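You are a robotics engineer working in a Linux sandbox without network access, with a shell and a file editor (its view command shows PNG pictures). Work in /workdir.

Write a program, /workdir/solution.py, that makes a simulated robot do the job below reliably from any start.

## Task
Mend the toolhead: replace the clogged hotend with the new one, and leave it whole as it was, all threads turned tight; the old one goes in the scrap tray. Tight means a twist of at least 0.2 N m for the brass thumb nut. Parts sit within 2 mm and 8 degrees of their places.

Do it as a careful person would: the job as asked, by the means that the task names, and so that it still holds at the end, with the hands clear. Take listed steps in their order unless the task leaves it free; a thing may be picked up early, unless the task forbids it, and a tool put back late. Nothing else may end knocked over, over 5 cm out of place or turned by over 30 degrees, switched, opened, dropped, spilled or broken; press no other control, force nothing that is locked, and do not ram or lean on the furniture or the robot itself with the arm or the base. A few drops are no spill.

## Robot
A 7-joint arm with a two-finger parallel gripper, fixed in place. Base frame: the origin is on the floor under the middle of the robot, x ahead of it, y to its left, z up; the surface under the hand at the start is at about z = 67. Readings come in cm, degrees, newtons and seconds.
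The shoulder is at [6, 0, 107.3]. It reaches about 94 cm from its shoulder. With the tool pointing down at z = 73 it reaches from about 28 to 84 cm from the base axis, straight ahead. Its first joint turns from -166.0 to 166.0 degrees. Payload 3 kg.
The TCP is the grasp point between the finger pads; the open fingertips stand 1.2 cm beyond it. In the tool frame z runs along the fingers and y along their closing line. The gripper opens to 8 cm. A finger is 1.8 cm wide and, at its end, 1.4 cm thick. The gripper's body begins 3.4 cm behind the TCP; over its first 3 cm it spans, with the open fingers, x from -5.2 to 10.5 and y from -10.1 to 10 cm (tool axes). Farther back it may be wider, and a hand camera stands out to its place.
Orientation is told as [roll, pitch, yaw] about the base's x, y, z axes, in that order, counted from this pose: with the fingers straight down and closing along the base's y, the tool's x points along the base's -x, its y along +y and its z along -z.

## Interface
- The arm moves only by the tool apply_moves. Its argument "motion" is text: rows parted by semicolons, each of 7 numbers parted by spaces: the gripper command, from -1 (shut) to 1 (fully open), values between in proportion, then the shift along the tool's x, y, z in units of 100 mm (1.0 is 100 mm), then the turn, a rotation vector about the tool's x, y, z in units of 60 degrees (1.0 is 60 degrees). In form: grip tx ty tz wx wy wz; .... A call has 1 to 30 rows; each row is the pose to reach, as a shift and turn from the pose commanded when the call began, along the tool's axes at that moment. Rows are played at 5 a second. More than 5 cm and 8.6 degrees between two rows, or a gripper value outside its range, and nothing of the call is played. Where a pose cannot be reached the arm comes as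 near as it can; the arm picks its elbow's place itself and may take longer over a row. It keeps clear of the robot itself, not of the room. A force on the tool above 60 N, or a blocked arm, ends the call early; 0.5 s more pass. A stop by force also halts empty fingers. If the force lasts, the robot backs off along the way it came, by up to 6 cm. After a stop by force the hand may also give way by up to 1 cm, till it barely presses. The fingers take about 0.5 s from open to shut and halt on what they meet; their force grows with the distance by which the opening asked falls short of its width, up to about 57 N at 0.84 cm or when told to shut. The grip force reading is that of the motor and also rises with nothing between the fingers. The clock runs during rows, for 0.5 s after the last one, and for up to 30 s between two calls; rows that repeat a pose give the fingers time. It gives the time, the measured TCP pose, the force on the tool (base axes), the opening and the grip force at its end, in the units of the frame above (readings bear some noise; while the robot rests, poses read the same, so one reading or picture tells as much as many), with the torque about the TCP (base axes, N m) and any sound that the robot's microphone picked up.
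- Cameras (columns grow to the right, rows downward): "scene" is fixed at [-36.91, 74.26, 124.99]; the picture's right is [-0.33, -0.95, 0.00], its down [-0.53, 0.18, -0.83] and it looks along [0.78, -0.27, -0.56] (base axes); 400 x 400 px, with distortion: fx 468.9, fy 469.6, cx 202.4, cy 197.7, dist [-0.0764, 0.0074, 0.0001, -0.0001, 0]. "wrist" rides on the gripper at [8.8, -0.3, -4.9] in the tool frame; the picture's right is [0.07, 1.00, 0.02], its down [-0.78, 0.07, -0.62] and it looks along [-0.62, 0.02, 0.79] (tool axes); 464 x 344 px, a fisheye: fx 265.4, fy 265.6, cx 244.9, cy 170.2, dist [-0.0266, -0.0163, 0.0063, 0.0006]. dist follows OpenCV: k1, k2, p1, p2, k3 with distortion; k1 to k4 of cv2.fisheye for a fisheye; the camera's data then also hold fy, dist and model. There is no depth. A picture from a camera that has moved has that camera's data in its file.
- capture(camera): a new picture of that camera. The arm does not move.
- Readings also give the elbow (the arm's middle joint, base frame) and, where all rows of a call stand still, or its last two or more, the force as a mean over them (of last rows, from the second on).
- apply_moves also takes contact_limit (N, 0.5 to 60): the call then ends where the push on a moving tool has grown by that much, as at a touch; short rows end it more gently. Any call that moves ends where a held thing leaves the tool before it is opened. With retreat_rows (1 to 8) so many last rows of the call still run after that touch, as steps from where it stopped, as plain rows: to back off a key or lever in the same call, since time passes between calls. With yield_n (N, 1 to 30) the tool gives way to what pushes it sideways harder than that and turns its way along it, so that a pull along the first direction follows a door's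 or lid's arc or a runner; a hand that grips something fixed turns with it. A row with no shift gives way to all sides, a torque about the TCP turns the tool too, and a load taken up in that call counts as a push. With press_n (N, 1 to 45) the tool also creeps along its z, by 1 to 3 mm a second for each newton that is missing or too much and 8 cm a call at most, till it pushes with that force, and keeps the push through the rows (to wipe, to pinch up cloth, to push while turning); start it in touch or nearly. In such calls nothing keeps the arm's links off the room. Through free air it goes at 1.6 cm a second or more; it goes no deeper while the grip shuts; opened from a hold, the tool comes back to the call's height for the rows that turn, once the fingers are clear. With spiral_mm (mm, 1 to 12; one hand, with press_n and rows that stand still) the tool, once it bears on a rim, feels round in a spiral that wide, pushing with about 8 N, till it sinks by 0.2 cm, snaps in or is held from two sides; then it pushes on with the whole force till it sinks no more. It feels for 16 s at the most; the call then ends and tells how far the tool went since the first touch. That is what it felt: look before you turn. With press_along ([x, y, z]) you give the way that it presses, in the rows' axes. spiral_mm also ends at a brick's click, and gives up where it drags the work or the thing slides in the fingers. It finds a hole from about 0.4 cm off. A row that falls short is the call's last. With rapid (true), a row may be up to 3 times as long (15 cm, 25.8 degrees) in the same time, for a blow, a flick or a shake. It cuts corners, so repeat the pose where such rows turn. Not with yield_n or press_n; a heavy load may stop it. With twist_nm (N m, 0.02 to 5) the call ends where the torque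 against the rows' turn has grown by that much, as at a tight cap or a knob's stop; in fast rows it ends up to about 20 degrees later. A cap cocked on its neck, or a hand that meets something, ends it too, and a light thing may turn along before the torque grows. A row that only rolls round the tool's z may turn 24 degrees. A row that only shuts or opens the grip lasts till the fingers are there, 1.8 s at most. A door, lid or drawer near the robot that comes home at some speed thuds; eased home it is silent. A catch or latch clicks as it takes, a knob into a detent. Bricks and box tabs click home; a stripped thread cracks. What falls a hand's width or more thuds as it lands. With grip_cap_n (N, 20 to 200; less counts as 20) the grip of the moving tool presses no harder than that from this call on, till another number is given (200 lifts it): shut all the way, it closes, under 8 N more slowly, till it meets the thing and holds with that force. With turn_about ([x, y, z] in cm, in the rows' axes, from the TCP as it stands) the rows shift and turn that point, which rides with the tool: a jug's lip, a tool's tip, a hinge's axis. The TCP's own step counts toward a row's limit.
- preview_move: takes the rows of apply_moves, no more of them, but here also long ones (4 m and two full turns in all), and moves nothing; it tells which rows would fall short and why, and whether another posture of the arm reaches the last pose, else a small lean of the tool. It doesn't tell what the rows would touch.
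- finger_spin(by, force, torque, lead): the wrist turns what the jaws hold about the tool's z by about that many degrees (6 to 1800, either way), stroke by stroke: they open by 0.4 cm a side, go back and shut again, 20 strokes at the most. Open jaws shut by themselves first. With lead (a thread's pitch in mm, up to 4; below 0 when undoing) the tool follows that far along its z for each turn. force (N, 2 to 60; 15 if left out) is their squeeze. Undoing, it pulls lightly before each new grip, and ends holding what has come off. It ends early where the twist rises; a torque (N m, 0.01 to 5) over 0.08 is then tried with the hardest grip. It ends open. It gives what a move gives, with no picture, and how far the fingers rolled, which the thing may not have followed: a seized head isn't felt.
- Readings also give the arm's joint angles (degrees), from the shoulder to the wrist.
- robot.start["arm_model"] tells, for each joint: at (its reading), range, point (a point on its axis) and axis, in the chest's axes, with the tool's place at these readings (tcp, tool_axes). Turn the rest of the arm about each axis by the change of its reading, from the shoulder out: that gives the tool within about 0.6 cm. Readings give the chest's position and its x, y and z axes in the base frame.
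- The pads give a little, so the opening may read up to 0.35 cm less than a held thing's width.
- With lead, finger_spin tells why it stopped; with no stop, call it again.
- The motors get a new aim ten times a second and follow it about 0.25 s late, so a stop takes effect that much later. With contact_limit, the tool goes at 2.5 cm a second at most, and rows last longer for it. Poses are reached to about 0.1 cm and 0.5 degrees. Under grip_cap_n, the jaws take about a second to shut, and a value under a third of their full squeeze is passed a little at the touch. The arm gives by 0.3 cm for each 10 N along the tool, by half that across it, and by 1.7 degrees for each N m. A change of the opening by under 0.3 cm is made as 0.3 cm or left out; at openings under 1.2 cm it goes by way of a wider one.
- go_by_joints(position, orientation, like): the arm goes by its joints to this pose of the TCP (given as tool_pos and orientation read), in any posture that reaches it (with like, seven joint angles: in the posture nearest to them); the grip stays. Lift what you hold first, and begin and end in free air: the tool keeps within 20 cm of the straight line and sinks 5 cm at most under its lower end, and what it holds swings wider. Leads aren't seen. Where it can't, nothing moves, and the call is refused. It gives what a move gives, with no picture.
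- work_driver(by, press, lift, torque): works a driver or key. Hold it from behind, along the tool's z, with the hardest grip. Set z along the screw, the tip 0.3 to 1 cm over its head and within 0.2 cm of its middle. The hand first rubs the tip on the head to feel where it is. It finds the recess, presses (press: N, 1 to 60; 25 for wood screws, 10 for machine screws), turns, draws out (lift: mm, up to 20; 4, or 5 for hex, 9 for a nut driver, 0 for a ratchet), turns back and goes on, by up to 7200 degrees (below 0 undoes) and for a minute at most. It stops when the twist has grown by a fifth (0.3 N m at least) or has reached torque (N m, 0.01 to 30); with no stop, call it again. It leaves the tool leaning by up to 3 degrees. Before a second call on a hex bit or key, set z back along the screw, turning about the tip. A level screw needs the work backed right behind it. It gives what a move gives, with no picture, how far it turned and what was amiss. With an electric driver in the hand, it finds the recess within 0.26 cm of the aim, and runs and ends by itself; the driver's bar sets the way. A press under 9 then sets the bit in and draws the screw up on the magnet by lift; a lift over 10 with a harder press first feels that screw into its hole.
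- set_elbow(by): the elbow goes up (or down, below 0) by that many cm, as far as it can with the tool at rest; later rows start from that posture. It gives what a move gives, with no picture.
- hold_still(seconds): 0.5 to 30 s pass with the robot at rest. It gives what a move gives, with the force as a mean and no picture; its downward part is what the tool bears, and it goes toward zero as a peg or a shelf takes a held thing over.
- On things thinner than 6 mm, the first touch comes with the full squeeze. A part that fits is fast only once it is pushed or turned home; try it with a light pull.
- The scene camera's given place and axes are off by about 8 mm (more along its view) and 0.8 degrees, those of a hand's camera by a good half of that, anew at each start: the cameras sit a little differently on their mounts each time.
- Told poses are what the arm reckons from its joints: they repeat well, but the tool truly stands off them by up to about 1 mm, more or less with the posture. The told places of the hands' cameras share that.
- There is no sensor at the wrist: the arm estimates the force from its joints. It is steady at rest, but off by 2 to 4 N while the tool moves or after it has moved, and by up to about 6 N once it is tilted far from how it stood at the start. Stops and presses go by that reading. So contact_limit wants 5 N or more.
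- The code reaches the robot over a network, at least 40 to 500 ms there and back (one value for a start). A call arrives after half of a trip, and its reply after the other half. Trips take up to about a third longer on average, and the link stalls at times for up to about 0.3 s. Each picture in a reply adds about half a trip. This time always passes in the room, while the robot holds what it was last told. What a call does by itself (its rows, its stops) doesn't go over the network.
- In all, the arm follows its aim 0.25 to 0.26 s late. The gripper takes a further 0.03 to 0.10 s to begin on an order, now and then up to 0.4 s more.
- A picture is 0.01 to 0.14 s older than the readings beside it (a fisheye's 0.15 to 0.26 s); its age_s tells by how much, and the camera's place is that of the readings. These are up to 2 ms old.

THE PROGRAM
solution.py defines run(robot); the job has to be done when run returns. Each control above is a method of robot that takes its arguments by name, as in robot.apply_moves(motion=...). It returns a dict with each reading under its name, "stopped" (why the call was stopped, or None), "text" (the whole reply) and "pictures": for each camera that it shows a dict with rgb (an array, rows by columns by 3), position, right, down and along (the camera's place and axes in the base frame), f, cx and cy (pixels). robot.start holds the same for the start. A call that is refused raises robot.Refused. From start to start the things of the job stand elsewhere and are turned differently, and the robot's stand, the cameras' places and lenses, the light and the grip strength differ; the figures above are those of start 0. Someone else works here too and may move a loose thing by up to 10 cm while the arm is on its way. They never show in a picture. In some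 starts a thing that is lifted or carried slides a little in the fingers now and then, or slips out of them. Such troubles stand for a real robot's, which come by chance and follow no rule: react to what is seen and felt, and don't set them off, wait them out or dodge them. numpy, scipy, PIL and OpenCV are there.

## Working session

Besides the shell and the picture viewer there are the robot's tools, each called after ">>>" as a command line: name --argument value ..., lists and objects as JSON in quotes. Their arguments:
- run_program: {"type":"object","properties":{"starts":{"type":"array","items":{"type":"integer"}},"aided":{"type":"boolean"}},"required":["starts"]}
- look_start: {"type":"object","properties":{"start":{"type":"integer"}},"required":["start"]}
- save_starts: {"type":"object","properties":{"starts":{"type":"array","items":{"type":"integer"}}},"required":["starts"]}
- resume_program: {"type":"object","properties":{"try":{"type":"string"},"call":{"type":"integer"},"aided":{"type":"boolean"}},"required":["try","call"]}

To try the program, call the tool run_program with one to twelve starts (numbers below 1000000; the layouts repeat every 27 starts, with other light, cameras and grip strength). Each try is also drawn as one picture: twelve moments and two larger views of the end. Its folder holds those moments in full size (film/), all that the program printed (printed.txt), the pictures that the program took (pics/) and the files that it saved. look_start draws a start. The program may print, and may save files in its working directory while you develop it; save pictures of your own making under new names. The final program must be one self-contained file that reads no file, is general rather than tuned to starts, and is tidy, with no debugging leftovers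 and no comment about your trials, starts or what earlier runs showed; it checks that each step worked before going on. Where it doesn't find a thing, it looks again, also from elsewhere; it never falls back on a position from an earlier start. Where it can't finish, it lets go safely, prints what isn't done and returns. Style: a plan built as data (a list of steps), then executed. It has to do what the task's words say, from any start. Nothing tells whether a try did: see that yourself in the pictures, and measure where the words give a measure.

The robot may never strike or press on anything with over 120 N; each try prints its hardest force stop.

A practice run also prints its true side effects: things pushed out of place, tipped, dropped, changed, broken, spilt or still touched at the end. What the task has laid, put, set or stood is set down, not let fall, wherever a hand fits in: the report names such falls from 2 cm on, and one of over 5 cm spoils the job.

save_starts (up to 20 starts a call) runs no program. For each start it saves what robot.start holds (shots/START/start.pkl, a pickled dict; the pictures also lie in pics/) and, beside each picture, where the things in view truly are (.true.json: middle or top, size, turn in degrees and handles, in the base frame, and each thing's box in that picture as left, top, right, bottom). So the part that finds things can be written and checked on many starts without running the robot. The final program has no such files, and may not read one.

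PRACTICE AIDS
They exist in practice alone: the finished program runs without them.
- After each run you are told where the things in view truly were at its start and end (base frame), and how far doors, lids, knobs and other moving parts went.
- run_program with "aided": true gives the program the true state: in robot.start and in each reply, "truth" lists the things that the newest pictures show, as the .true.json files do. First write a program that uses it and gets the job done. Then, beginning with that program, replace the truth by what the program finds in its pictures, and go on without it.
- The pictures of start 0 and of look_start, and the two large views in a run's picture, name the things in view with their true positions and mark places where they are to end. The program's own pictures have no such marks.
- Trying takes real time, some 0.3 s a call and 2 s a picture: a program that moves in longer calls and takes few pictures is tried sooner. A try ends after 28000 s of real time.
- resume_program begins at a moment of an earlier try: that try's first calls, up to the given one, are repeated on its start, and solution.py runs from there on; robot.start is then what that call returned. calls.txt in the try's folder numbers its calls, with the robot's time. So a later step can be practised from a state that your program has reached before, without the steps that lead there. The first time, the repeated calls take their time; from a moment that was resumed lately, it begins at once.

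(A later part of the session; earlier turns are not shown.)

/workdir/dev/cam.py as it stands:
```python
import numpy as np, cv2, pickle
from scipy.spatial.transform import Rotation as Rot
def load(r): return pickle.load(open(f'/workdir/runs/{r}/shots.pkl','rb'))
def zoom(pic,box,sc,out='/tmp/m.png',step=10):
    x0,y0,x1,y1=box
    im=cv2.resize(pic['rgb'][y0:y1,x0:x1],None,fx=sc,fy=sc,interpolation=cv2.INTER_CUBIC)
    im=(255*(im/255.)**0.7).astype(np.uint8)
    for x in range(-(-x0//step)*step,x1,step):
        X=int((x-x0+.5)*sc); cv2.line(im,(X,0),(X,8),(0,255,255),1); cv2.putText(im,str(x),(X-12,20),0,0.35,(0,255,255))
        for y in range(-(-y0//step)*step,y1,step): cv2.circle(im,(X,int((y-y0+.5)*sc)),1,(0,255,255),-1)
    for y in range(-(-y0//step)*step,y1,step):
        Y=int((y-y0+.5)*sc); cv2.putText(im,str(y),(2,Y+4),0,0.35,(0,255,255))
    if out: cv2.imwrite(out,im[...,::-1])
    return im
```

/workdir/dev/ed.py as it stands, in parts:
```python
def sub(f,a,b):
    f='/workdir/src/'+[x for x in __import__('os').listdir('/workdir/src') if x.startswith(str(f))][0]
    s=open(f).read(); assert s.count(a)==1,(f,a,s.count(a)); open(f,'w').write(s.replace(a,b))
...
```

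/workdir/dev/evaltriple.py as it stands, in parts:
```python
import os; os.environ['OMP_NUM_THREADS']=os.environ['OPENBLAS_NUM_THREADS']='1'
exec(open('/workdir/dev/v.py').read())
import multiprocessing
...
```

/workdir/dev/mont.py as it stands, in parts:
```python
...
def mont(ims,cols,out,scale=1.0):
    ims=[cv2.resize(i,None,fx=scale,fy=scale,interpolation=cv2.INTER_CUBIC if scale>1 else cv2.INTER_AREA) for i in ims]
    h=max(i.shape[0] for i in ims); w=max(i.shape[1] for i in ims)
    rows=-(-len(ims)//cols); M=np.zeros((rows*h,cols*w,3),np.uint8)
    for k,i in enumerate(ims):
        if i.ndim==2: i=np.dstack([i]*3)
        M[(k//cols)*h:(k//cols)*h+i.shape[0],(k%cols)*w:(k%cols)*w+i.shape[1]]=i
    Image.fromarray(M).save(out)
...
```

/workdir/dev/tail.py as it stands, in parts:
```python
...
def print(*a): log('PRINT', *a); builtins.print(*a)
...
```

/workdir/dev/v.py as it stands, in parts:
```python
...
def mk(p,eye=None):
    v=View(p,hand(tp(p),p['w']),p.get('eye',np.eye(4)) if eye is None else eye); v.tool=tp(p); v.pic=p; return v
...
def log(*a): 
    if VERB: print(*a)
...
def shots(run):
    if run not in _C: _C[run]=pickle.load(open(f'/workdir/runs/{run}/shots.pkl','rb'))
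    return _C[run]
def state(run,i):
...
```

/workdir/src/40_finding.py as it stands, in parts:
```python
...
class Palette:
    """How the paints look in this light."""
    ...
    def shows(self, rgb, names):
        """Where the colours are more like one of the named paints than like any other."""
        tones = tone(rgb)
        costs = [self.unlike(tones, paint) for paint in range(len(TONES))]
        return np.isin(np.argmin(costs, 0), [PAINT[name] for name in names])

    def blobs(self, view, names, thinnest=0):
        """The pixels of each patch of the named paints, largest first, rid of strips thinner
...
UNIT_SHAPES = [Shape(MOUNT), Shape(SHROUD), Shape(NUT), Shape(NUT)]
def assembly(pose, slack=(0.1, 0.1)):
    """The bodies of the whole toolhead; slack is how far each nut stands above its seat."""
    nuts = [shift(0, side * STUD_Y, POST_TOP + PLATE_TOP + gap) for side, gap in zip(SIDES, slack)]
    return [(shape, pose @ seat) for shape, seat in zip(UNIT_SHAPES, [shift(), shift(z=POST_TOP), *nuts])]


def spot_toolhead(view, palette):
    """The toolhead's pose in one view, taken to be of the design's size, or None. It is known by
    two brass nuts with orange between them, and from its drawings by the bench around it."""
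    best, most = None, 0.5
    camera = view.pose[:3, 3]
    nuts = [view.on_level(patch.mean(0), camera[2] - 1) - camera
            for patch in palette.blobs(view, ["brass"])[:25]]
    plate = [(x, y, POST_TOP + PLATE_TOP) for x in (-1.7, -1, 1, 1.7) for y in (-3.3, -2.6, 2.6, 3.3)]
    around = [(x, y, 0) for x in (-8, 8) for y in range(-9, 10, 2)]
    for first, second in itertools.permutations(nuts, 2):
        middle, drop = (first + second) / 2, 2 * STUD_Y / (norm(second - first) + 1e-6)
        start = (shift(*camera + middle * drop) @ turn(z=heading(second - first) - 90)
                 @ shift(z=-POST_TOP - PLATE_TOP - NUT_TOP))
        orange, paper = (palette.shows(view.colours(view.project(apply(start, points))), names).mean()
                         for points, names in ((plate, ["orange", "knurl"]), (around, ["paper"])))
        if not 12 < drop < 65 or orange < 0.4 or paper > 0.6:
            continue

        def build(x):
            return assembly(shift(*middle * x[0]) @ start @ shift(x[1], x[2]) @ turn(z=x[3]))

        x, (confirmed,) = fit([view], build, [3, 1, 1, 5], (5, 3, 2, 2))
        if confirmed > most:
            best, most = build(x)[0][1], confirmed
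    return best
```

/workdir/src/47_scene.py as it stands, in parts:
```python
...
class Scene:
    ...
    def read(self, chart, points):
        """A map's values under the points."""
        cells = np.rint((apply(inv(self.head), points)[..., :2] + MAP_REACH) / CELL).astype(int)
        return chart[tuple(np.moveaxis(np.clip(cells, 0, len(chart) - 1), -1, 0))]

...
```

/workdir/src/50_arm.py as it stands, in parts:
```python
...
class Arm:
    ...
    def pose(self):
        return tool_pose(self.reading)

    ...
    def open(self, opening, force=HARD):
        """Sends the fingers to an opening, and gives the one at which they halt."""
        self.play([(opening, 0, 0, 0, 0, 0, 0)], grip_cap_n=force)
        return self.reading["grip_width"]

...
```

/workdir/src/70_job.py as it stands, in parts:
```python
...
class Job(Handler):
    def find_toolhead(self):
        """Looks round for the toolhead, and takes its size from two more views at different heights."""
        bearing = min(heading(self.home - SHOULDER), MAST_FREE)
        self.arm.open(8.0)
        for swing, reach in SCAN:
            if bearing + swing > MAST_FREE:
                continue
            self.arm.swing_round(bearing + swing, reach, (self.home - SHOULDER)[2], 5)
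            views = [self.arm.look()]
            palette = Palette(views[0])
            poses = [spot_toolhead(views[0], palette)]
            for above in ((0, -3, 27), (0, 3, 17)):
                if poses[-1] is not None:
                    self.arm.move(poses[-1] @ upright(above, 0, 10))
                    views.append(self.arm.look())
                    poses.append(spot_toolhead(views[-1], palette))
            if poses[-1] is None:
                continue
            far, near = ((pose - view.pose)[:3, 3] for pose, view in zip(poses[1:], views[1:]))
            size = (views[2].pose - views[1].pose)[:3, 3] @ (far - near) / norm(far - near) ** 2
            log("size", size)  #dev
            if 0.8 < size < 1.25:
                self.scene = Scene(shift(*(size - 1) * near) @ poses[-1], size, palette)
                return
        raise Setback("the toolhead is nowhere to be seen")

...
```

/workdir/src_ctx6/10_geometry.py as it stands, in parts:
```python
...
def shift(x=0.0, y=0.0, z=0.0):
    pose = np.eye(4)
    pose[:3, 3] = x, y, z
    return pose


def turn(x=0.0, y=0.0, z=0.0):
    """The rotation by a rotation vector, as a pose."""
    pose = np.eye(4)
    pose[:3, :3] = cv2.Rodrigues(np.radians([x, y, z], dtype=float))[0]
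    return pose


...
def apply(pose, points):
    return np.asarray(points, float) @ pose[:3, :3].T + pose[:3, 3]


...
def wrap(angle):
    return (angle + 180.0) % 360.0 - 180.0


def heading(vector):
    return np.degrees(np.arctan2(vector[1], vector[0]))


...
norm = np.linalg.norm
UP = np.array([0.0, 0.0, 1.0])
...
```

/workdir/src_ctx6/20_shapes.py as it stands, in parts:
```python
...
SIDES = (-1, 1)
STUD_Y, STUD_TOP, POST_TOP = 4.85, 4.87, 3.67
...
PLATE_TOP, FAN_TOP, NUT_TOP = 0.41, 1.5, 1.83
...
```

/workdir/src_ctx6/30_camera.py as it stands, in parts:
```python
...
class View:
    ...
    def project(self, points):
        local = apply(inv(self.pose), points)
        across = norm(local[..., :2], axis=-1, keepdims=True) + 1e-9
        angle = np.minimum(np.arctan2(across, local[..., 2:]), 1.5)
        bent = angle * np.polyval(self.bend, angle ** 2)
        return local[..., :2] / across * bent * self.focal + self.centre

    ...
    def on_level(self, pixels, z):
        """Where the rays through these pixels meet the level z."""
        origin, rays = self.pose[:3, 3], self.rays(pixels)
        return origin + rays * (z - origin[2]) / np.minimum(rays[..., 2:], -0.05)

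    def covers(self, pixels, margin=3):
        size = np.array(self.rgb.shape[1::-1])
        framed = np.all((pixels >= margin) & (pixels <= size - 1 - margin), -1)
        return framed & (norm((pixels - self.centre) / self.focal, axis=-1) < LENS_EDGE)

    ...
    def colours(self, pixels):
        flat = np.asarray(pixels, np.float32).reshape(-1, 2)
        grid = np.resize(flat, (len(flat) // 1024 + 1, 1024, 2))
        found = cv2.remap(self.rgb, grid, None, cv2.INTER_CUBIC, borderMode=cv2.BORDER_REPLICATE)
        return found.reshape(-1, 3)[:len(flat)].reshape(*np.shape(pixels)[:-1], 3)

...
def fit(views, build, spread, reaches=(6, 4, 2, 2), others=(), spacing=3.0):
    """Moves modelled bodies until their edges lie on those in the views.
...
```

```bash
cd /workdir && cp -r src src_ctx7 && cat dev/ed.py && cat > /tmp/e.py <<'E'
exec(open('dev/ed.py').read())
s=open('src/40_finding.py').read()
i=s.index('def spot_toolhead')
s=s[:i]+'''def shroud_lines(view, palette):
    """Guesses at the shroud's long axis, from two brass nuts or from one or two orange patches.
    Each is its middle and its span as seen 1 cm under the camera, its true length and its height."""
    camera = view.pose[:3, 3]
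    nuts, plates = ([view.on_level(patch, camera[2] - 1) - camera for patch in palette.blobs(view, [paint])[:count]]
                    for paint, count in (("brass", 25), ("orange", 10)))
    for first, second in itertools.combinations([nut.mean(0) for nut in nuts], 2):
        yield (first + second) / 2, second - first, 2 * STUD_Y, POST_TOP + PLATE_TOP + NUT_TOP
    for halves in itertools.combinations_with_replacement(plates, 2):
        middle, sides, yaw = cv2.minAreaRect(np.float32(np.vstack(halves)[:, :2]))
        if 2.0 * min(sides) < max(sides) < 3.6 * min(sides):
            span = turn(z=yaw)[:3, np.argmax(sides)] * max(sides)
            yield np.array([*middle, -1]), span, 12.0, POST_TOP + PLATE_TOP


def spot_toolhead(view, palette):
    """The toolhead's pose in one view, taken to be of the design's size, or None. It is told
    from its drawings by the bench around it."""
    best, most = None, 0.5
    plate = [(x, y, POST_TOP + PLATE_TOP) for x in (-1.7, -1, 1, 1.7) for y in (-3.3, -2.6, 2.6, 3.3)]
    around = [(x, y, 0) for x in (-8, 8) for y in range(-9, 10, 2)]
    for (middle, span, length, height), side in itertools.product(shroud_lines(view, palette), SIDES):
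        drop = length / (norm(span) + 1e-6)
        start = shift(*view.pose[:3, 3] + middle * drop - height * UP) @ turn(z=heading(span) + 90 * side)
        orange, paper = (palette.shows(view.colours(view.project(apply(start, points))), names).mean()
                         for points, names in ((plate, ["orange", "knurl"]), (around, ["paper"])))
        if not 12 < drop < 65 or orange < 0.4 or paper > 0.6:
            continue

        def build(x):
            return assembly(shift(*middle * x[0]) @ start @ shift(x[1], x[2]) @ turn(z=x[3]))

        x, (confirmed,) = fit([view], build, [3, 1, 1, 5], (5, 3, 2, 2))
        log("spot", length, confirmed, build(x)[0][1][:3, 3], heading(build(x)[0][1][:, 0]))  #dev
        if confirmed > most:
            best, most = build(x)[0][1], confirmed
    return best
'''
open('src/40_finding.py','w').write(s)
E
python /tmp/e.py; cat > /tmp/a.py <<'E'
exec(open('dev/v.py').read())
VERB=True
for i in (0,1,3,4,6,7,8):
    v,_=state('037_start203',i); pal=Palette(v); t=time.time()
    print(i,[(t['centre'],t['yaw']) for t in v.pic['truth'] if t['name']=='fan shroud'])
    r=spot_toolhead(v,pal); print('  ->',r is not None,time.time()-t)
E
python /tmp/a.py
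```

```text
def sub(f,a,b):
    f='/workdir/src/'+[x for x in __import__('os').listdir('/workdir/src') if x.startswith(str(f))][0]
    s=open(f).read(); assert s.count(a)==1,(f,a,s.count(a)); open(f,'w').write(s.replace(a,b))
def between(f,a,b,new):
    f='/workdir/src/'+[x for x in __import__('os').listdir('/workdir/src') if x.startswith(str(f))][0]
    s=open(f).read(); i=s.index(a); j=s.index(b,i) if b else len(s); open(f,'w').write(s[:i]+new+s[j:])
0 [([48.0, 47.6, 74.8], -84.0)]
spot 12.0 0.19382162429579539 [55.02 46.22 59.07] 9.50075232017193
spot 12.0 0.20340093664220862 [54.8  46.26 59.51] -173.11976092556074
spot 12.0 0.23616492229959238 [57.35 51.84 54.44] -8.013622585735023
spot 12.0 0.20378835365255044 [57.77 52.09 53.96] 171.84990333492715
  -> False 0.614415168762207
1 [([48.0, 47.6, 74.8], -84.0)]
spot 9.7 0.2510003984344672 [83.93 31.91 58.25] 172.6636528995095
spot 9.7 0.2736374727341524 [83.47 32.   58.25] -8.580865818796926
spot 12.0 0.6886199103461371 [46.95 47.12 72.2 ] 6.430310122858152
spot 12.0 0.6549767127403846 [46.95 47.11 72.21] -173.52914339218967
spot 12.0 0.19423709903751407 [74.86 39.92 69.78] -19.700603054626153
spot 12.0 0.19238857611039648 [75.36 39.91 69.35] 160.4431421000328
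spot 12.0 0.1874636161227186 [81.63 31.67 83.49] -48.09516862513569
spot 12.0 0.17337913710836303 [87.91 31.05 80.71] 131.72089566595008
spot 12.0 0.22999504129722637 [131.96  31.84  64.42] 72.38286860072158
spot 12.0 0.1852272197764407 [130.97  30.83  64.64] -105.80547868073889
  -> True 1.188690185546875
3 [([48.0, 47.6, 74.8], -84.0)]
spot 9.7 0.8421017797548013 [47.99 45.99 72.35] 6.45447903828548
spot 9.7 0.5956727156402372 [47.99 45.96 72.38] -173.52993779130045
spot 9.7 0.8416143657894372 [47.99 45.98 72.35] 6.40573752374711
spot 9.7 0.6002725912324081 [47.99 45.96 72.38] -173.61160746804558
spot 9.7 0.2286081471162684 [80.36 38.19 58.02] -7.765136846813435
spot 9.7 0.19491233261935229 [81.83 38.88 56.87] 174.0100198569849
spot 12.0 0.8413545598357016 [47.99 45.98 72.36] 6.427795627666598
spot 12.0 0.5979882639350621 [47.99 45.96 72.39] -173.5728206339565
spot 12.0 0.1982659381368886 [76.32 36.26 65.83] -7.48989523489082
spot 12.0 0.16848471129469098 [78.93 37.34 61.98] 171.86438229803338
spot 12.0 0.14021540031158666 [123.45  54.21  61.17] -77.2059331440104
spot 12.0 0.139682865484641 [125.22  55.43  60.27] 102.65075479971158
  -> True 1.437169075012207
4 [([48.0, 47.6, 74.8], -84.0)]
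spot 12.0 0.7159305889952838 [47.33 47.6  72.22] 6.4223168742782315
spot 12.0 0.6449359173541303 [47.35 47.61 72.2 ] -173.6150056919414
spot 12.0 0.18453012432968408 [75.7  39.64 69.16] -18.624025362828164
spot 12.0 0.1506459199929539 [78.51 39.05 66.64] 163.35821283490637
spot 12.0 0.023333022866068007 [ 71.16 -13.07  56.58] -73.56499383948214
spot 12.0 0.02308571755469262 [ 71.01 -12.71  56.78] 106.50002048600865
  -> True 0.8316946029663086
6 [([48.0, 47.6, 74.8], -84.0)]
spot 12.0 0.5988638815148082 [46.58 47.92 72.12] 6.547354760836308
spot 12.0 0.5674773732393873 [46.5  47.93 72.28] -173.44311792174597
spot 12.0 0.5818804824561403 [100.43  42.77  55.36] -36.19852736757021
spot 12.0 0.49209045641350024 [101.25  42.58  54.9 ] 144.6369693721045
  -> True 0.5841598510742188
7 [([48.0, 47.6, 74.8], -84.0)]
spot 9.7 0.8280356003462903 [47.91 46.98 72.2 ] 6.512353649921232
spot 9.7 0.6261791433086832 [47.91 46.98 72.19] -173.50674670444363
spot 9.7 0.24942483669374046 [79.79 33.08 58.22] -7.530743436836679
spot 9.7 0.21680861711502075 [80.03 33.09 57.89] 172.5523566756409
spot 12.0 0.8280077975220476 [47.91 46.98 72.2 ] 6.509040697285752
spot 12.0 0.6295001546845181 [47.91 46.98 72.21] -173.50546467398013
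spot 12.0 0.3024439823141487 [80.42 33.01 59.11] -8.047541970620818
spot 12.0 0.2694871211113231 [80.42 32.99 59.07] 171.77843436910857
spot 12.0 0.15536448994620902 [74.62 39.59 69.81] -12.554823304037726
spot 12.0 0.1328237465178349 [74.94 40.15 68.89] 162.80013685040245
spot 12.0 0.24794406293124555 [91.73 31.5  76.98] -38.38161483914746
spot 12.0 0.20894559999791587 [90.55 31.67 77.73] 141.4183218836172
  -> True 1.5427308082580566
8 [([48.0, 47.6, 74.8], -84.0)]
spot 12.0 0.7072574846835331 [47.35 47.67 72.19] 6.452032618480267
spot 12.0 0.621899363410918 [47.37 47.68 72.16] -173.60848191853535
spot 12.0 0.048457795838241724 [55.7  16.47 78.94] -42.606815357231206
spot 12.0 0.029493305356762527 [57.49 12.87 76.46] 138.56916679450796
spot 12.0 0.18044234566066575 [75.75 39.59 69.16] -19.101996729492686
spot 12.0 0.1718595173656212 [77.06 39.42 68.1 ] 161.89613745414138
  -> True 0.8909921646118164
```

```bash
cd /workdir && cat > /tmp/e.py <<'E'
exec(open('dev/ed.py').read())
sub(40,'''        if not 12 < drop < 65 or orange < 0.4 or paper > 0.6:
''','''        whole = view.covers(view.project(apply(start, UNIT_SHAPES[0].skin))).all()
        if not (whole and 12 < drop < 60 and orange > 0.4 and paper < 0.6):
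''')
E
python /tmp/e.py; cat > dev/evalspot.py <<'E'
exec(open('/workdir/dev/v.py').read())
import os,sys
R=[]
def log(*a):
    if a[0]=='spot': R.append(a[1:])
seen=set(); k=0
for d in sorted(glob.glob('/workdir/runs/0[3-9]*_start*'),reverse=True):
    run=os.path.basename(d); st=run.split('start')[1]
    if st in seen or not os.path.exists(d+'/shots.pkl'): continue
    S=pickle.load(open(d+'/shots.pkl','rb'))
    if 'head' not in S[-1]: continue
    seen.add(st); k+=1
    if k%2!=int(sys.argv[1]): continue
    H=S[-1]['head']; out=[]
    for p in S:
        if 'head' in p: break
        v=mk(p); R.clear(); t=time.time(); spot_toolhead(v,Palette(v)); t=time.time()-t
        def best(f): return max([r[1] for r in R if f(r)],default=0)
        near=lambda r: norm(r[2]-H[:3,3])<7
        same=lambda r: abs(wrap(r[3]-heading(H[:,0])))<30
        vis=v.covers(v.project(apply(H,UNIT_SHAPES[0].skin))).all()
        out.append(f"{'V' if vis else '-'} b{best(lambda r:near(r) and same(r) and r[0]<10):.2f} o{best(lambda r:near(r) and same(r) and r[0]>10):.2f} f{best(lambda r:near(r) and not same(r)):.2f} x{best(lambda r:not near(r)):.2f}".replace('0.','.'))
    print(st,' | '.join(out),flush=True)
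E
(python dev/evalspot.py 0 > /tmp/s0.txt & python dev/evalspot.py 1 > /tmp/s1.txt; wait); cat /tmp/s0.txt /tmp/s1.txt
```

```text
238 V b.87 o.87 f.75 x.00 | V b.88 o.88 f.73 x.22 | V b.87 o.87 f.74 x.31
208 V b.83 o.84 f.76 x.19 | V b.84 o.84 f.72 x.17 | V b.79 o.79 f.72 x.00
206 V b.00 o.84 f.58 x.22 | - b.00 o.00 f.00 x.18 | V b.87 o.87 f.69 x.32 | V b.89 o.89 f.69 x.35 | V b.84 o.84 f.76 x.34
204 V b.00 o.66 f.53 x.00 | V b.76 o.75 f.72 x.00 | V b.75 o.75 f.67 x.19 | V b.76 o.77 f.69 x.00
201 - b.00 o.00 f.00 x.00 | V b.80 o.80 f.72 x.00 | V b.88 o.88 f.74 x.27 | V b.87 o.87 f.78 x.13
8 V b.83 o.83 f.72 x.23 | V b.83 o.83 f.71 x.24 | V b.82 o.82 f.74 x.00
555 V b.00 o.71 f.62 x.07 | V b.76 o.76 f.69 x.25 | V b.89 o.89 f.71 x.05 | V b.86 o.85 f.72 x.00
24 V b.87 o.87 f.73 x.58 | V b.89 o.89 f.74 x.24 | V b.83 o.82 f.75 x.16
558 V b.67 o.68 f.65 x.21 | V b.72 o.72 f.65 x.32 | V b.74 o.73 f.70 x.16
221 V b.76 o.76 f.75 x.00 | V b.77 o.77 f.65 x.27 | V b.79 o.79 f.73 x.54
15 - b.00 o.00 f.00 x.16 | - b.00 o.00 f.00 x.00 | V b.84 o.84 f.72 x.03 | V b.81 o.81 f.66 x.46 | V b.78 o.78 f.68 x.00
562 V b.86 o.86 f.73 x.00 | V b.86 o.86 f.72 x.27 | V b.82 o.82 f.74 x.16
560 V b.86 o.86 f.70 x.30 | V b.83 o.83 f.68 x.20 | V b.78 o.78 f.71 x.39
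557 V b.90 o.90 f.81 x.56 | V b.91 o.91 f.69 x.29 | V b.86 o.85 f.70 x.10
554 - b.00 o.00 f.00 x.23 | - b.00 o.00 f.00 x.10 | V b.00 o.00 f.00 x.21 | - b.00 o.00 f.00 x.06 | V b.88 o.88 f.71 x.28 | V b.91 o.91 f.69 x.29 | V b.86 o.86 f.71 x.25
552 - b.00 o.00 f.00 x.00 | V b.89 o.89 f.75 x.39 | V b.88 o.88 f.72 x.26 | V b.78 o.78 f.73 x.37
237 V b.87 o.87 f.71 x.47 | V b.87 o.88 f.72 x.23 | V b.83 o.83 f.75 x.34
226 - b.00 o.00 f.00 x.31 | V b.88 o.88 f.70 x.46 | V b.89 o.89 f.78 x.20
2 V b.00 o.65 f.56 x.00 | V b.00 o.69 f.66 x.46 | V b.00 o.73 f.64 x.07 | - b.00 o.00 f.00 x.24 | V b.74 o.74 f.67 x.13 | V b.76 o.76 f.69 x.23 | V b.79 o.79 f.72 x.00
551 V b.80 o.80 f.73 x.32 | V b.82 o.82 f.71 x.29 | V b.87 o.86 f.75 x.00
549 - b.00 o.00 f.00 x.20 | - b.00 o.00 f.00 x.00 | V b.00 o.90 f.68 x.35 | - b.00 o.00 f.00 x.00 | V b.91 o.91 f.75 x.28 | V b.92 o.92 f.72 x.51 | V b.88 o.88 f.76 x.49
547 V b.87 o.87 f.66 x.35 | V b.92 o.92 f.76 x.21 | V b.87 o.87 f.75 x.32
545 V b.87 o.87 f.77 x.00 | V b.88 o.88 f.71 x.46 | V b.85 o.84 f.76 x.19
543 V b.74 o.74 f.70 x.18 | V b.81 o.81 f.69 x.26 | V b.82 o.82 f.76 x.17
541 V b.88 o.88 f.79 x.25 | V b.90 o.89 f.72 x.26 | V b.86 o.86 f.76 x.18
21 V b.00 o.00 f.00 x.00 | - b.00 o.00 f.00 x.00 | V b.90 o.00 f.80 x.26 | V b.93 o.00 f.73 x.21 | V b.90 o.90 f.78 x.35
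18 V b.90 o.90 f.81 x.33 | V b.91 o.91 f.76 x.49 | V b.87 o.87 f.76 x.43
4 V b.83 o.83 f.77 x.00 | V b.91 o.91 f.73 x.28 | V b.82 o.82 f.75 x.21
16 V b.81 o.81 f.71 x.00 | V b.89 o.89 f.70 x.26 | V b.85 o.84 f.77 x.00
13 V b.79 o.79 f.66 x.25 | V b.78 o.78 f.63 x.25 | V b.74 o.74 f.67 x.04
3 - b.00 o.00 f.00 x.00 | - b.00 o.00 f.00 x.00 | V b.79 o.79 f.69 x.20 | V b.87 o.87 f.67 x.29 | V b.86 o.85 f.73 x.00
209 V b.87 o.86 f.66 x.28 | V b.89 o.89 f.69 x.00 | V b.85 o.85 f.74 x.00
207 V b.92 o.92 f.81 x.55 | V b.93 o.93 f.72 x.34 | V b.85 o.85 f.74 x.39
205 V b.86 o.86 f.77 x.36 | V b.88 o.88 f.73 x.25 | V b.88 o.88 f.80 x.21
202 V b.87 o.87 f.76 x.00 | V b.83 o.83 f.72 x.26 | V b.80 o.80 f.72 x.27
200 V b.83 o.83 f.76 x.54 | V b.84 o.84 f.65 x.29 | V b.81 o.81 f.71 x.22
563 V b.82 o.82 f.75 x.33 | V b.87 o.87 f.67 x.20 | V b.81 o.81 f.72 x.23
25 V b.00 o.79 f.60 x.25 | - b.00 o.00 f.00 x.27 | V b.86 o.86 f.71 x.31 | V b.90 o.90 f.73 x.16 | V b.87 o.86 f.77 x.44
1 V b.00 o.82 f.61 x.27 | - b.00 o.00 f.00 x.00 | V b.87 o.00 f.70 x.28 | V b.88 o.88 f.70 x.25 | V b.84 o.84 f.76 x.00
224 V b.88 o.88 f.72 x.28 | V b.92 o.92 f.73 x.26 | V b.87 o.87 f.76 x.08
213 V b.85 o.85 f.74 x.54 | V b.89 o.89 f.71 x.24 | V b.82 o.82 f.74 x.00
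12 V b.85 o.00 f.65 x.00 | V b.91 o.00 f.70 x.24 | V b.87 o.87 f.72 x.13
561 V b.00 o.80 f.65 x.53 | V b.81 o.81 f.77 x.39 | V b.85 o.85 f.71 x.00 | V b.80 o.80 f.74 x.19
559 V b.90 o.91 f.76 x.00 | V b.92 o.92 f.72 x.20 | V b.86 o.86 f.77 x.26
556 - b.00 o.00 f.00 x.24 | - b.00 o.00 f.00 x.01 | V b.77 o.77 f.63 x.21 | V b.82 o.82 f.70 x.25 | V b.79 o.79 f.74 x.09
553 V b.82 o.82 f.71 x.59 | V b.85 o.85 f.67 x.21 | V b.84 o.84 f.73 x.03
26 V b.80 o.80 f.70 x.56 | V b.82 o.83 f.73 x.25 | V b.84 o.84 f.77 x.15
23 V b.89 o.89 f.69 x.26 | V b.87 o.87 f.68 x.19 | V b.87 o.88 f.65 x.00 | V b.84 o.84 f.69 x.21 | V b.83 o.82 f.74 x.00
211 V b.84 o.84 f.73 x.25 | V b.85 o.85 f.73 x.25 | V b.86 o.86 f.77 x.29
19 V b.90 o.90 f.80 x.00 | V b.87 o.87 f.69 x.00 | V b.82 o.82 f.74 x.24
550 - b.00 o.00 f.00 x.23 | - b.00 o.00 f.00 x.00 | V b.81 o.82 f.67 x.31 | V b.90 o.90 f.73 x.30 | V b.88 o.89 f.78 x.25
548 V b.81 o.81 f.74 x.29 | V b.80 o.80 f.70 x.28 | V b.82 o.82 f.72 x.23
546 - b.00 o.00 f.00 x.24 | - b.00 o.00 f.00 x.00 | V b.00 o.87 f.64 x.29 | - b.00 o.00 f.00 x.00 | V b.82 o.82 f.79 x.45 | V b.86 o.86 f.65 x.23 | V b.77 o.77 f.71 x.24
544 V b.80 o.80 f.71 x.23 | V b.82 o.82 f.65 x.22 | V b.81 o.81 f.69 x.13
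542 - b.00 o.00 f.00 x.26 | - b.00 o.00 f.00 x.05 | V b.80 o.80 f.66 x.34 | V b.86 o.86 f.64 x.56 | V b.85 o.85 f.71 x.19
540 V b.90 o.90 f.71 x.30 | V b.90 o.90 f.69 x.49 | V b.88 o.88 f.72 x.00
20 V b.84 o.00 f.73 x.25 | V b.85 o.85 f.68 x.00 | V b.80 o.80 f.71 x.26
5 V b.00 o.81 f.62 x.23 | - b.00 o.00 f.00 x.00 | V b.83 o.83 f.68 x.31 | V b.80 o.80 f.65 x.00 | V b.86 o.86 f.74 x.20
17 V b.88 o.88 f.78 x.46 | V b.89 o.89 f.71 x.30 | V b.84 o.84 f.74 x.25
14 V b.87 o.00 f.69 x.26 | V b.86 o.86 f.72 x.28 | V b.81 o.81 f.73 x.00
10 - b.00 o.00 f.00 x.22 | - b.00 o.00 f.00 x.00 | V b.81 o.81 f.67 x.26 | V b.87 o.87 f.72 x.29 | V b.85 o.85 f.78 x.23
```

```bash
cd /workdir && cat > /tmp/e.py <<'E'
exec(open('dev/ed.py').read())
sub(40,'''def spot_toolhead(view, palette):
    """The toolhead's pose in one view, taken to be of the design's size, or None. It is told
    from its drawings by the bench around it."""
    best, most = None, 0.5
''','''def spot_toolhead(view, palette, least):
    """The toolhead's pose in one view, taken to be of the design's size, or None. It is told
    from its drawings by the bench around it, and by the least share of its outline that is seen."""
    best, most = None, least
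''')
sub(70,"poses = [spot_toolhead(views[0], palette)]","poses = [spot_toolhead(views[0], palette, 0.62)]")
sub(70,"poses.append(spot_toolhead(views[-1], palette))","poses.append(spot_toolhead(views[-1], palette, 0.5))")
E
python /tmp/e.py
for s in 202 206 207; do echo == $s; grep -E 'PRINT|grip |=====' runs/037_start$s/log.txt | cut -c1-190 | tail -32 | head -22; done
```

```text
== 202
 530.8 grip shroud 36.75 -1.83 (array([ 0.,  0., -1.]), array([0.  , 0.  , 0.86]), np.float64(1.2000000000000002), array([-0.16,  0.42, -0.  ]))
 541.8 grip shroud 36.75 -1.83 (array([ 0.,  0., -1.]), array([0.  , 0.  , 0.86]), np.float64(1.2000000000000002), array([0.04, 0.19, 0.  ]))
 550.3 PRINT put the shroud back: the fingers have not got hold of the shroud
 550.3 ===== put the shroud back
 605.2 grip shroud 77.05 -1.81 (array([ 0.,  0., -1.]), array([0.  , 0.  , 0.86]), np.float64(1.2000000000000002), array([-0.24,  0.57, -0.  ]))
 614.3 grip shroud 77.05 -1.84 (array([ 0.,  0., -1.]), array([0.  , 0.  , 0.86]), np.float64(1.2000000000000002), array([-0.18,  0.39, -0.  ]))
 623.1 PRINT put the shroud back: the fingers have not got hold of the shroud
 623.1 ===== put the shroud back
 679.8 grip shroud 78.85 -1.82 (array([ 0.,  0., -1.]), array([0.  , 0.  , 0.86]), np.float64(1.2000000000000002), array([-0.22,  0.61, -0.  ]))
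 689.0 grip shroud 78.85 -1.86 (array([ 0.,  0., -1.]), array([0.  , 0.  , 0.86]), np.float64(1.2000000000000002), array([0.1 , 0.03, 0.  ]))
 697.6 PRINT put the shroud back: the fingers have not got hold of the shroud
 697.6 ===== put the shroud back
 755.7 grip shroud 96.75 -1.87 (array([ 0.,  0., -1.]), array([0.  , 0.  , 0.86]), np.float64(1.2000000000000002), array([-0.09,  0.36,  0.  ]))
 766.4 grip shroud 96.75 -1.86 (array([ 0.,  0., -1.]), array([0.  , 0.  , 0.86]), np.float64(1.2000000000000002), array([0.  , 0.22, 0.  ]))
 775.2 PRINT put the shroud back: the fingers have not got hold of the shroud
 775.2 ===== put the shroud back
 829.6 grip shroud 137.05 -1.78 (array([ 0.,  0., -1.]), array([0.  , 0.  , 0.86]), np.float64(1.2000000000000002), array([-0.45,  0.7 , -0.  ]))
 838.3 grip shroud 137.05 -1.82 (array([ 0.,  0., -1.]), array([0.  , 0.  , 0.86]), np.float64(1.2000000000000002), array([-0.19,  0.42,  0.  ]))
 846.8 PRINT put the shroud back: the fingers have not got hold of the shroud
 846.8 ===== put the shroud back
 903.1 grip shroud 138.85 -1.81 (array([ 0.,  0., -1.]), array([0.  , 0.  , 0.86]), np.float64(1.2000000000000002), array([-0.17,  0.62,  0.  ]))
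 912.3 grip shroud 138.85 -1.84 (array([ 0.,  0., -1.]), array([0.  , 0.  , 0.86]), np.float64(1.2000000000000002), array([ 0.01,  0.22, -0.  ]))
== 206
 646.2 grip left nut -23.75 -0.30 (array([ 0.,  0., -1.]), array([0.  , 0.  , 0.73]), np.float64(1.2000000000000002), array([-0.07, -0.03, -0.  ]))
 653.2 grip left nut -23.75 -0.31 (array([ 0.,  0., -1.]), array([0.  , 0.  , 0.73]), np.float64(1.2000000000000002), array([-0.96, -0.16, -0.  ]))
 663.9 PRINT DROP left nut 5
 669.2 PRINT start the left nut: the left nut has slipped out of the fingers
 669.2 ===== start the left nut
 712.7 grip left nut 1204.51 0.60 (array([ 0.,  0., -1.]), array([0.  , 0.  , 1.33]), np.float64(1.2000000000000002), array([30.81,  7.1 , -0.  ]))
 728.0 PRINT start the left nut: there is no room for the fingers at the left nut
 728.0 ===== start the left nut
 757.8 grip left nut 2057.56 0.77 (array([-1.,  0., -0.]), array([0.  , 0.  , 1.33]), np.float64(1.2000000000000002), array([-8.73, 28.92, -0.  ]))
 765.9 PRINT start the left nut: there is no room for the fingers at the left nut
 765.9 ===== start the left nut
 771.3 grip left nut 2112.80 0.84 (array([-0.97,  0.  , -0.26]), array([-0.55, -0.  ,  1.33]), np.float64(1.2000000000000002), array([-24.17,  26.09,  -0.  ]))
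 779.3 PRINT start the left nut: there is no room for the fingers at the left nut
 779.3 ===== start the left nut
 809.6 grip left nut 1459.75 0.72 (array([-0.09,  0.  , -1.  ]), array([0.  , 0.  , 1.33]), np.float64(1.2000000000000002), array([28.57, -9.  ,  0.  ]))
 818.3 PRINT start the left nut: there is no room for the fingers at the left nut
 818.3 ===== start the left nut
 823.8 grip left nut 1666.20 0.82 (array([-0.09,  0.  , -1.  ]), array([0.  , 0.  , 1.33]), np.float64(1.2000000000000002), array([29.59, -9.28, -0.  ]))
 832.1 PRINT start the left nut: there is no room for the fingers at the left nut
 832.1 ===== start the left nut
 837.5 grip left nut 1623.85 0.80 (array([-0.09,  0.  , -1.  ]), array([0.  , 0.  , 1.33]), np.float64(1.2000000000000002), array([30.4, -9.5,  0. ]))
 845.7 PRINT start the left nut: there is no room for the fingers at the left nut
== 207
 790.6 grip left nut -23.82 -0.79 (array([ 0.,  0., -1.]), array([0.  , 0.  , 0.73]), np.float64(1.2000000000000002), array([-1.18,  0.47, -0.  ]))
 797.5 grip left nut -23.82 -0.78 (array([ 0.,  0., -1.]), array([0.  , 0.  , 0.73]), np.float64(1.2000000000000002), array([-1.26,  0.33,  0.  ]))
 807.9 PRINT DROP left nut 11
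 814.0 PRINT start the left nut: the left nut has slipped out of the fingers
 814.0 ===== start the left nut
 845.4 grip left nut 1652.80 0.73 (array([ 0.77, -0.  , -0.64]), array([-0.55,  0.  ,  1.33]), np.float64(1.2000000000000002), array([ 40.27, -23.71,   0.  ]))
 853.0 PRINT start the left nut: there is no room for the fingers at the left nut
 853.0 ===== start the left nut
 880.8 grip left nut 1905.36 0.68 (array([-1.  ,  0.  ,  0.09]), array([0.  , 0.  , 1.33]), np.float64(1.2000000000000002), array([ 24.63, -17.27,  -0.  ]))
 889.3 PRINT start the left nut: there is no room for the fingers at the left nut
 889.3 ===== start the left nut
 893.2 grip left nut 2185.07 0.82 (array([-1.  ,  0.  ,  0.09]), array([0.  , 0.  , 1.33]), np.float64(1.2000000000000002), array([ 24.71, -17.17,  -0.  ]))
 900.0 PRINT start the left nut: there is no room for the fingers at the left nut
 900.0 ===== start the left nut
 904.2 grip left nut 2331.60 0.89 (array([-1.  ,  0.  ,  0.09]), array([0.  , 0.  , 1.33]), np.float64(1.2000000000000002), array([ 24.9 , -16.87,  -0.  ]))
 911.0 PRINT start the left nut: there is no room for the fingers at the left nut
 911.0 ===== start the left nut
 915.1 grip left nut 2331.17 0.89 (array([-1.  ,  0.  ,  0.09]), array([0.  , 0.  , 1.33]), np.float64(1.2000000000000002), array([ 25.1 , -16.67,  -0.  ]))
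 921.9 PRINT start the left nut: there is no room for the fingers at the left nut
 921.9 ===== start the left nut
 926.0 grip left nut 2366.40 0.91 (array([-1.  ,  0.  ,  0.09]), array([0.  , 0.  , 1.33]), np.float64(1.2000000000000002), array([ 24.7 , -17.24,  -0.  ]))
 932.6 PRINT start the left nut: there is no room for the fingers at the left nut
```

```bash
cd /workdir && cat > /tmp/a.py <<'E'
exec(open('dev/v.py').read())
ims=[]
for run,ts in (('037_start202',(520,541,900)),('037_start206',(708,757,880)),('037_start207',(842,880,930))):
    S=shots(run)
    for t in ts:
        i=max(k for k,p in enumerate(S) if float(p['tag'])<=t)
        v,sc=state(run,i); print(run,i,v.pic['tag'])
        ims.append(np.clip(v.rgb,0,255).astype(np.uint8))
mont(ims,3,'/tmp/m.png')
E
python /tmp/a.py; grep -E 'PRINT|est shroud' runs/037_start202/log.txt | cut -c1-170 | head -30; awk '$1>=541 && $1<=551' runs/037_start202/log.txt | cut -c1-220
```

```text
037_start202 50 518.8
037_start202 53 530.8
037_start202 117 898.9
037_start206 66 704.7
037_start206 73 754.2
037_start206 86 878.3
037_start207 80 841.9
037_start207 86 877.3
037_start207 91 926.0
  41.1   est shroud [0.   0.   4.93] true [ 0.04 -0.02  4.94] err [-0.04  0.02 -0.02] dyaw 0.36 tilt 0.00 [77.3, 79.0]
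  52.9   est shroud [-0.   0.   4.9] true [ 0.04 -0.02  4.86] err [-0.04  0.02  0.04] dyaw 0.36 tilt 0.00 [77.3, 79.0]
 248.5 PRINT DROP left nut 14
 255.5 PRINT set the left nut aside: the arm has not got where it was sent
 270.7   est shroud [-0.   0.   4.9] true [ 0.04 -0.02  4.86] err [-0.04  0.02  0.04] dyaw 0.36 tilt 0.00 [77.3, 79.0]
 275.8   est shroud [-0.   0.   4.9] true [ 0.04 -0.02  4.86] err [-0.04  0.02  0.04] dyaw 0.36 tilt 0.00 [77.3, 79.0]
 286.6   est shroud [-0.04  0.05  6.51] true [-0.03  0.05  6.46] err [-0.   -0.    0.05] dyaw 0.37 tilt 0.03 [78.8, 80.5]
 409.4   est shroud [-15.94   0.     0.89] true [-15.96  -0.05   0.86] err [0.02 0.05 0.03] dyaw -0.13 tilt 0.14 [73.2, 75.0]
 413.9   est shroud [-15.93   0.02   0.87] true [-15.96  -0.05   0.86] err [0.02 0.06 0.  ] dyaw -0.23 tilt 0.12 [73.2, 75.0]
 424.3   est shroud [-15.97   0.02   2.5 ] true [-15.96  -0.05   2.46] err [-0.02  0.07  0.04] dyaw -0.16 tilt 0.10 [74.8, 76.5]
 424.3 PRINT DROP shroud 6
 430.4 PRINT put the shroud back: the shroud has slipped out of the fingers
 438.2   est shroud [-11.54   0.02   1.6 ] yaw 1.21 tilt 8.91
 450.9   est shroud [-11.77   0.13   2.08] yaw 0.94 tilt 0.53
 465.9   est shroud [-11.77   0.14   2.08] yaw 0.96 tilt 0.20
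 475.1 PRINT put the shroud back: the fingers have not got hold of the shroud
 478.1   est shroud [-11.74   0.15   2.05] yaw 1.16 tilt 0.92
 489.7   est shroud [-11.76   0.14   2.06] yaw 0.96 tilt 0.45
 541.8   est shroud [-11.76   0.15   2.06] yaw 0.96 tilt 0.20
 550.3 PRINT put the shroud back: the fingers have not got hold of the shroud
 553.4   est shroud [-11.75   0.12   2.04] yaw 1.22 tilt 0.91
 564.7   est shroud [-11.76   0.14   2.07] yaw 0.99 tilt 0.62
 614.3   est shroud [-11.78   0.15   2.08] yaw 0.94 tilt 0.43
 623.1 PRINT put the shroud back: the fingers have not got hold of the shroud
 628.0   est shroud [-11.76   0.13   2.06] yaw 1.19 tilt 0.96
 639.3   est shroud [-11.75   0.15   2.06] yaw 0.98 tilt 0.65
 689.0   est shroud [-11.76   0.15   2.08] yaw 0.93 tilt 0.11
 697.6 PRINT put the shroud back: the fingers have not got hold of the shroud
 704.6   est shroud [-11.74   0.12   2.06] yaw 1.15 tilt 0.81
 716.0   est shroud [-11.77   0.13   2.1 ] yaw 0.94 tilt 0.37
 541.8     . 291 hold_ [-11.72   0.12   6.72] 1.1 [0.1 0.3] F [-1.1, 1.1, 0.1] T 0.03 w 5.50 0.00 [100  22 -16 138  18  22  24]  
 541.8 aim off [0.01 0.   0.02] [ 0.02 -0.13  0.18]
 541.8 shot 54
 541.8 refine shroud True [-0.01  0.01 -0.01 -0.01 -0.3   0.  ] [0.46 0.56 0.46 0.44] 0.20
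 541.8   est shroud [-11.76   0.15   2.06] yaw 0.96 tilt 0.20
 541.8 grip shroud 36.75 -1.83 (array([ 0.,  0., -1.]), array([0.  , 0.  , 0.86]), np.float64(1.2000000000000002), array([0.04, 0.19, 0.  ]))
 543.7     . 293 apply [-11.7    0.09   5.7 ] 1.0 [0.1 0.3] F [-0.2, -0.4, 0.5] T 0.06 w 5.50 0.00 [ 99  24 -15 137  19  21  24]  
 544.7     . 294 apply [-11.72   0.1    5.16] 1.1 [0.1 0.3] F [-0.4, -0.5, 0.3] T 0.02 w 5.50 0.10 [ 98  25 -15 137  19  20  23]  
 546.4     . 295 apply [-11.7    0.11   3.17] 1.0 [0.1 0.3] F [-0.2, -1.1, -0.9] T 0.30 w 5.50 0.10 [ 96  28 -13 136  21  18  22]  
 547.9     . 296 apply [-11.72   0.11   3.18] 1.1 [0.1 0.3] F [-0.2, -1.2, -0.9] T 0.30 w 3.49 0.00 [ 96  28 -13 136  21  18  22]  
 549.1     . 297 apply [-11.72   0.11   3.18] 1.1 [0.1 0.3] F [-0.2, -1.2, -0.9] T 0.30 w 5.41 0.20 [ 96  28 -13 136  21  18  22]  
 550.3     . 298 apply [-11.77   0.12   6.13] 1.0 [0.3 0.2] F [2.0, -3.4, -3.1] T 0.08 w 5.41 0.00 [100  23 -17 138  20  21  23]  
 550.3 PRINT put the shroud back: the fingers have not got hold of the shroud
 550.3 ===== put the shroud back
```

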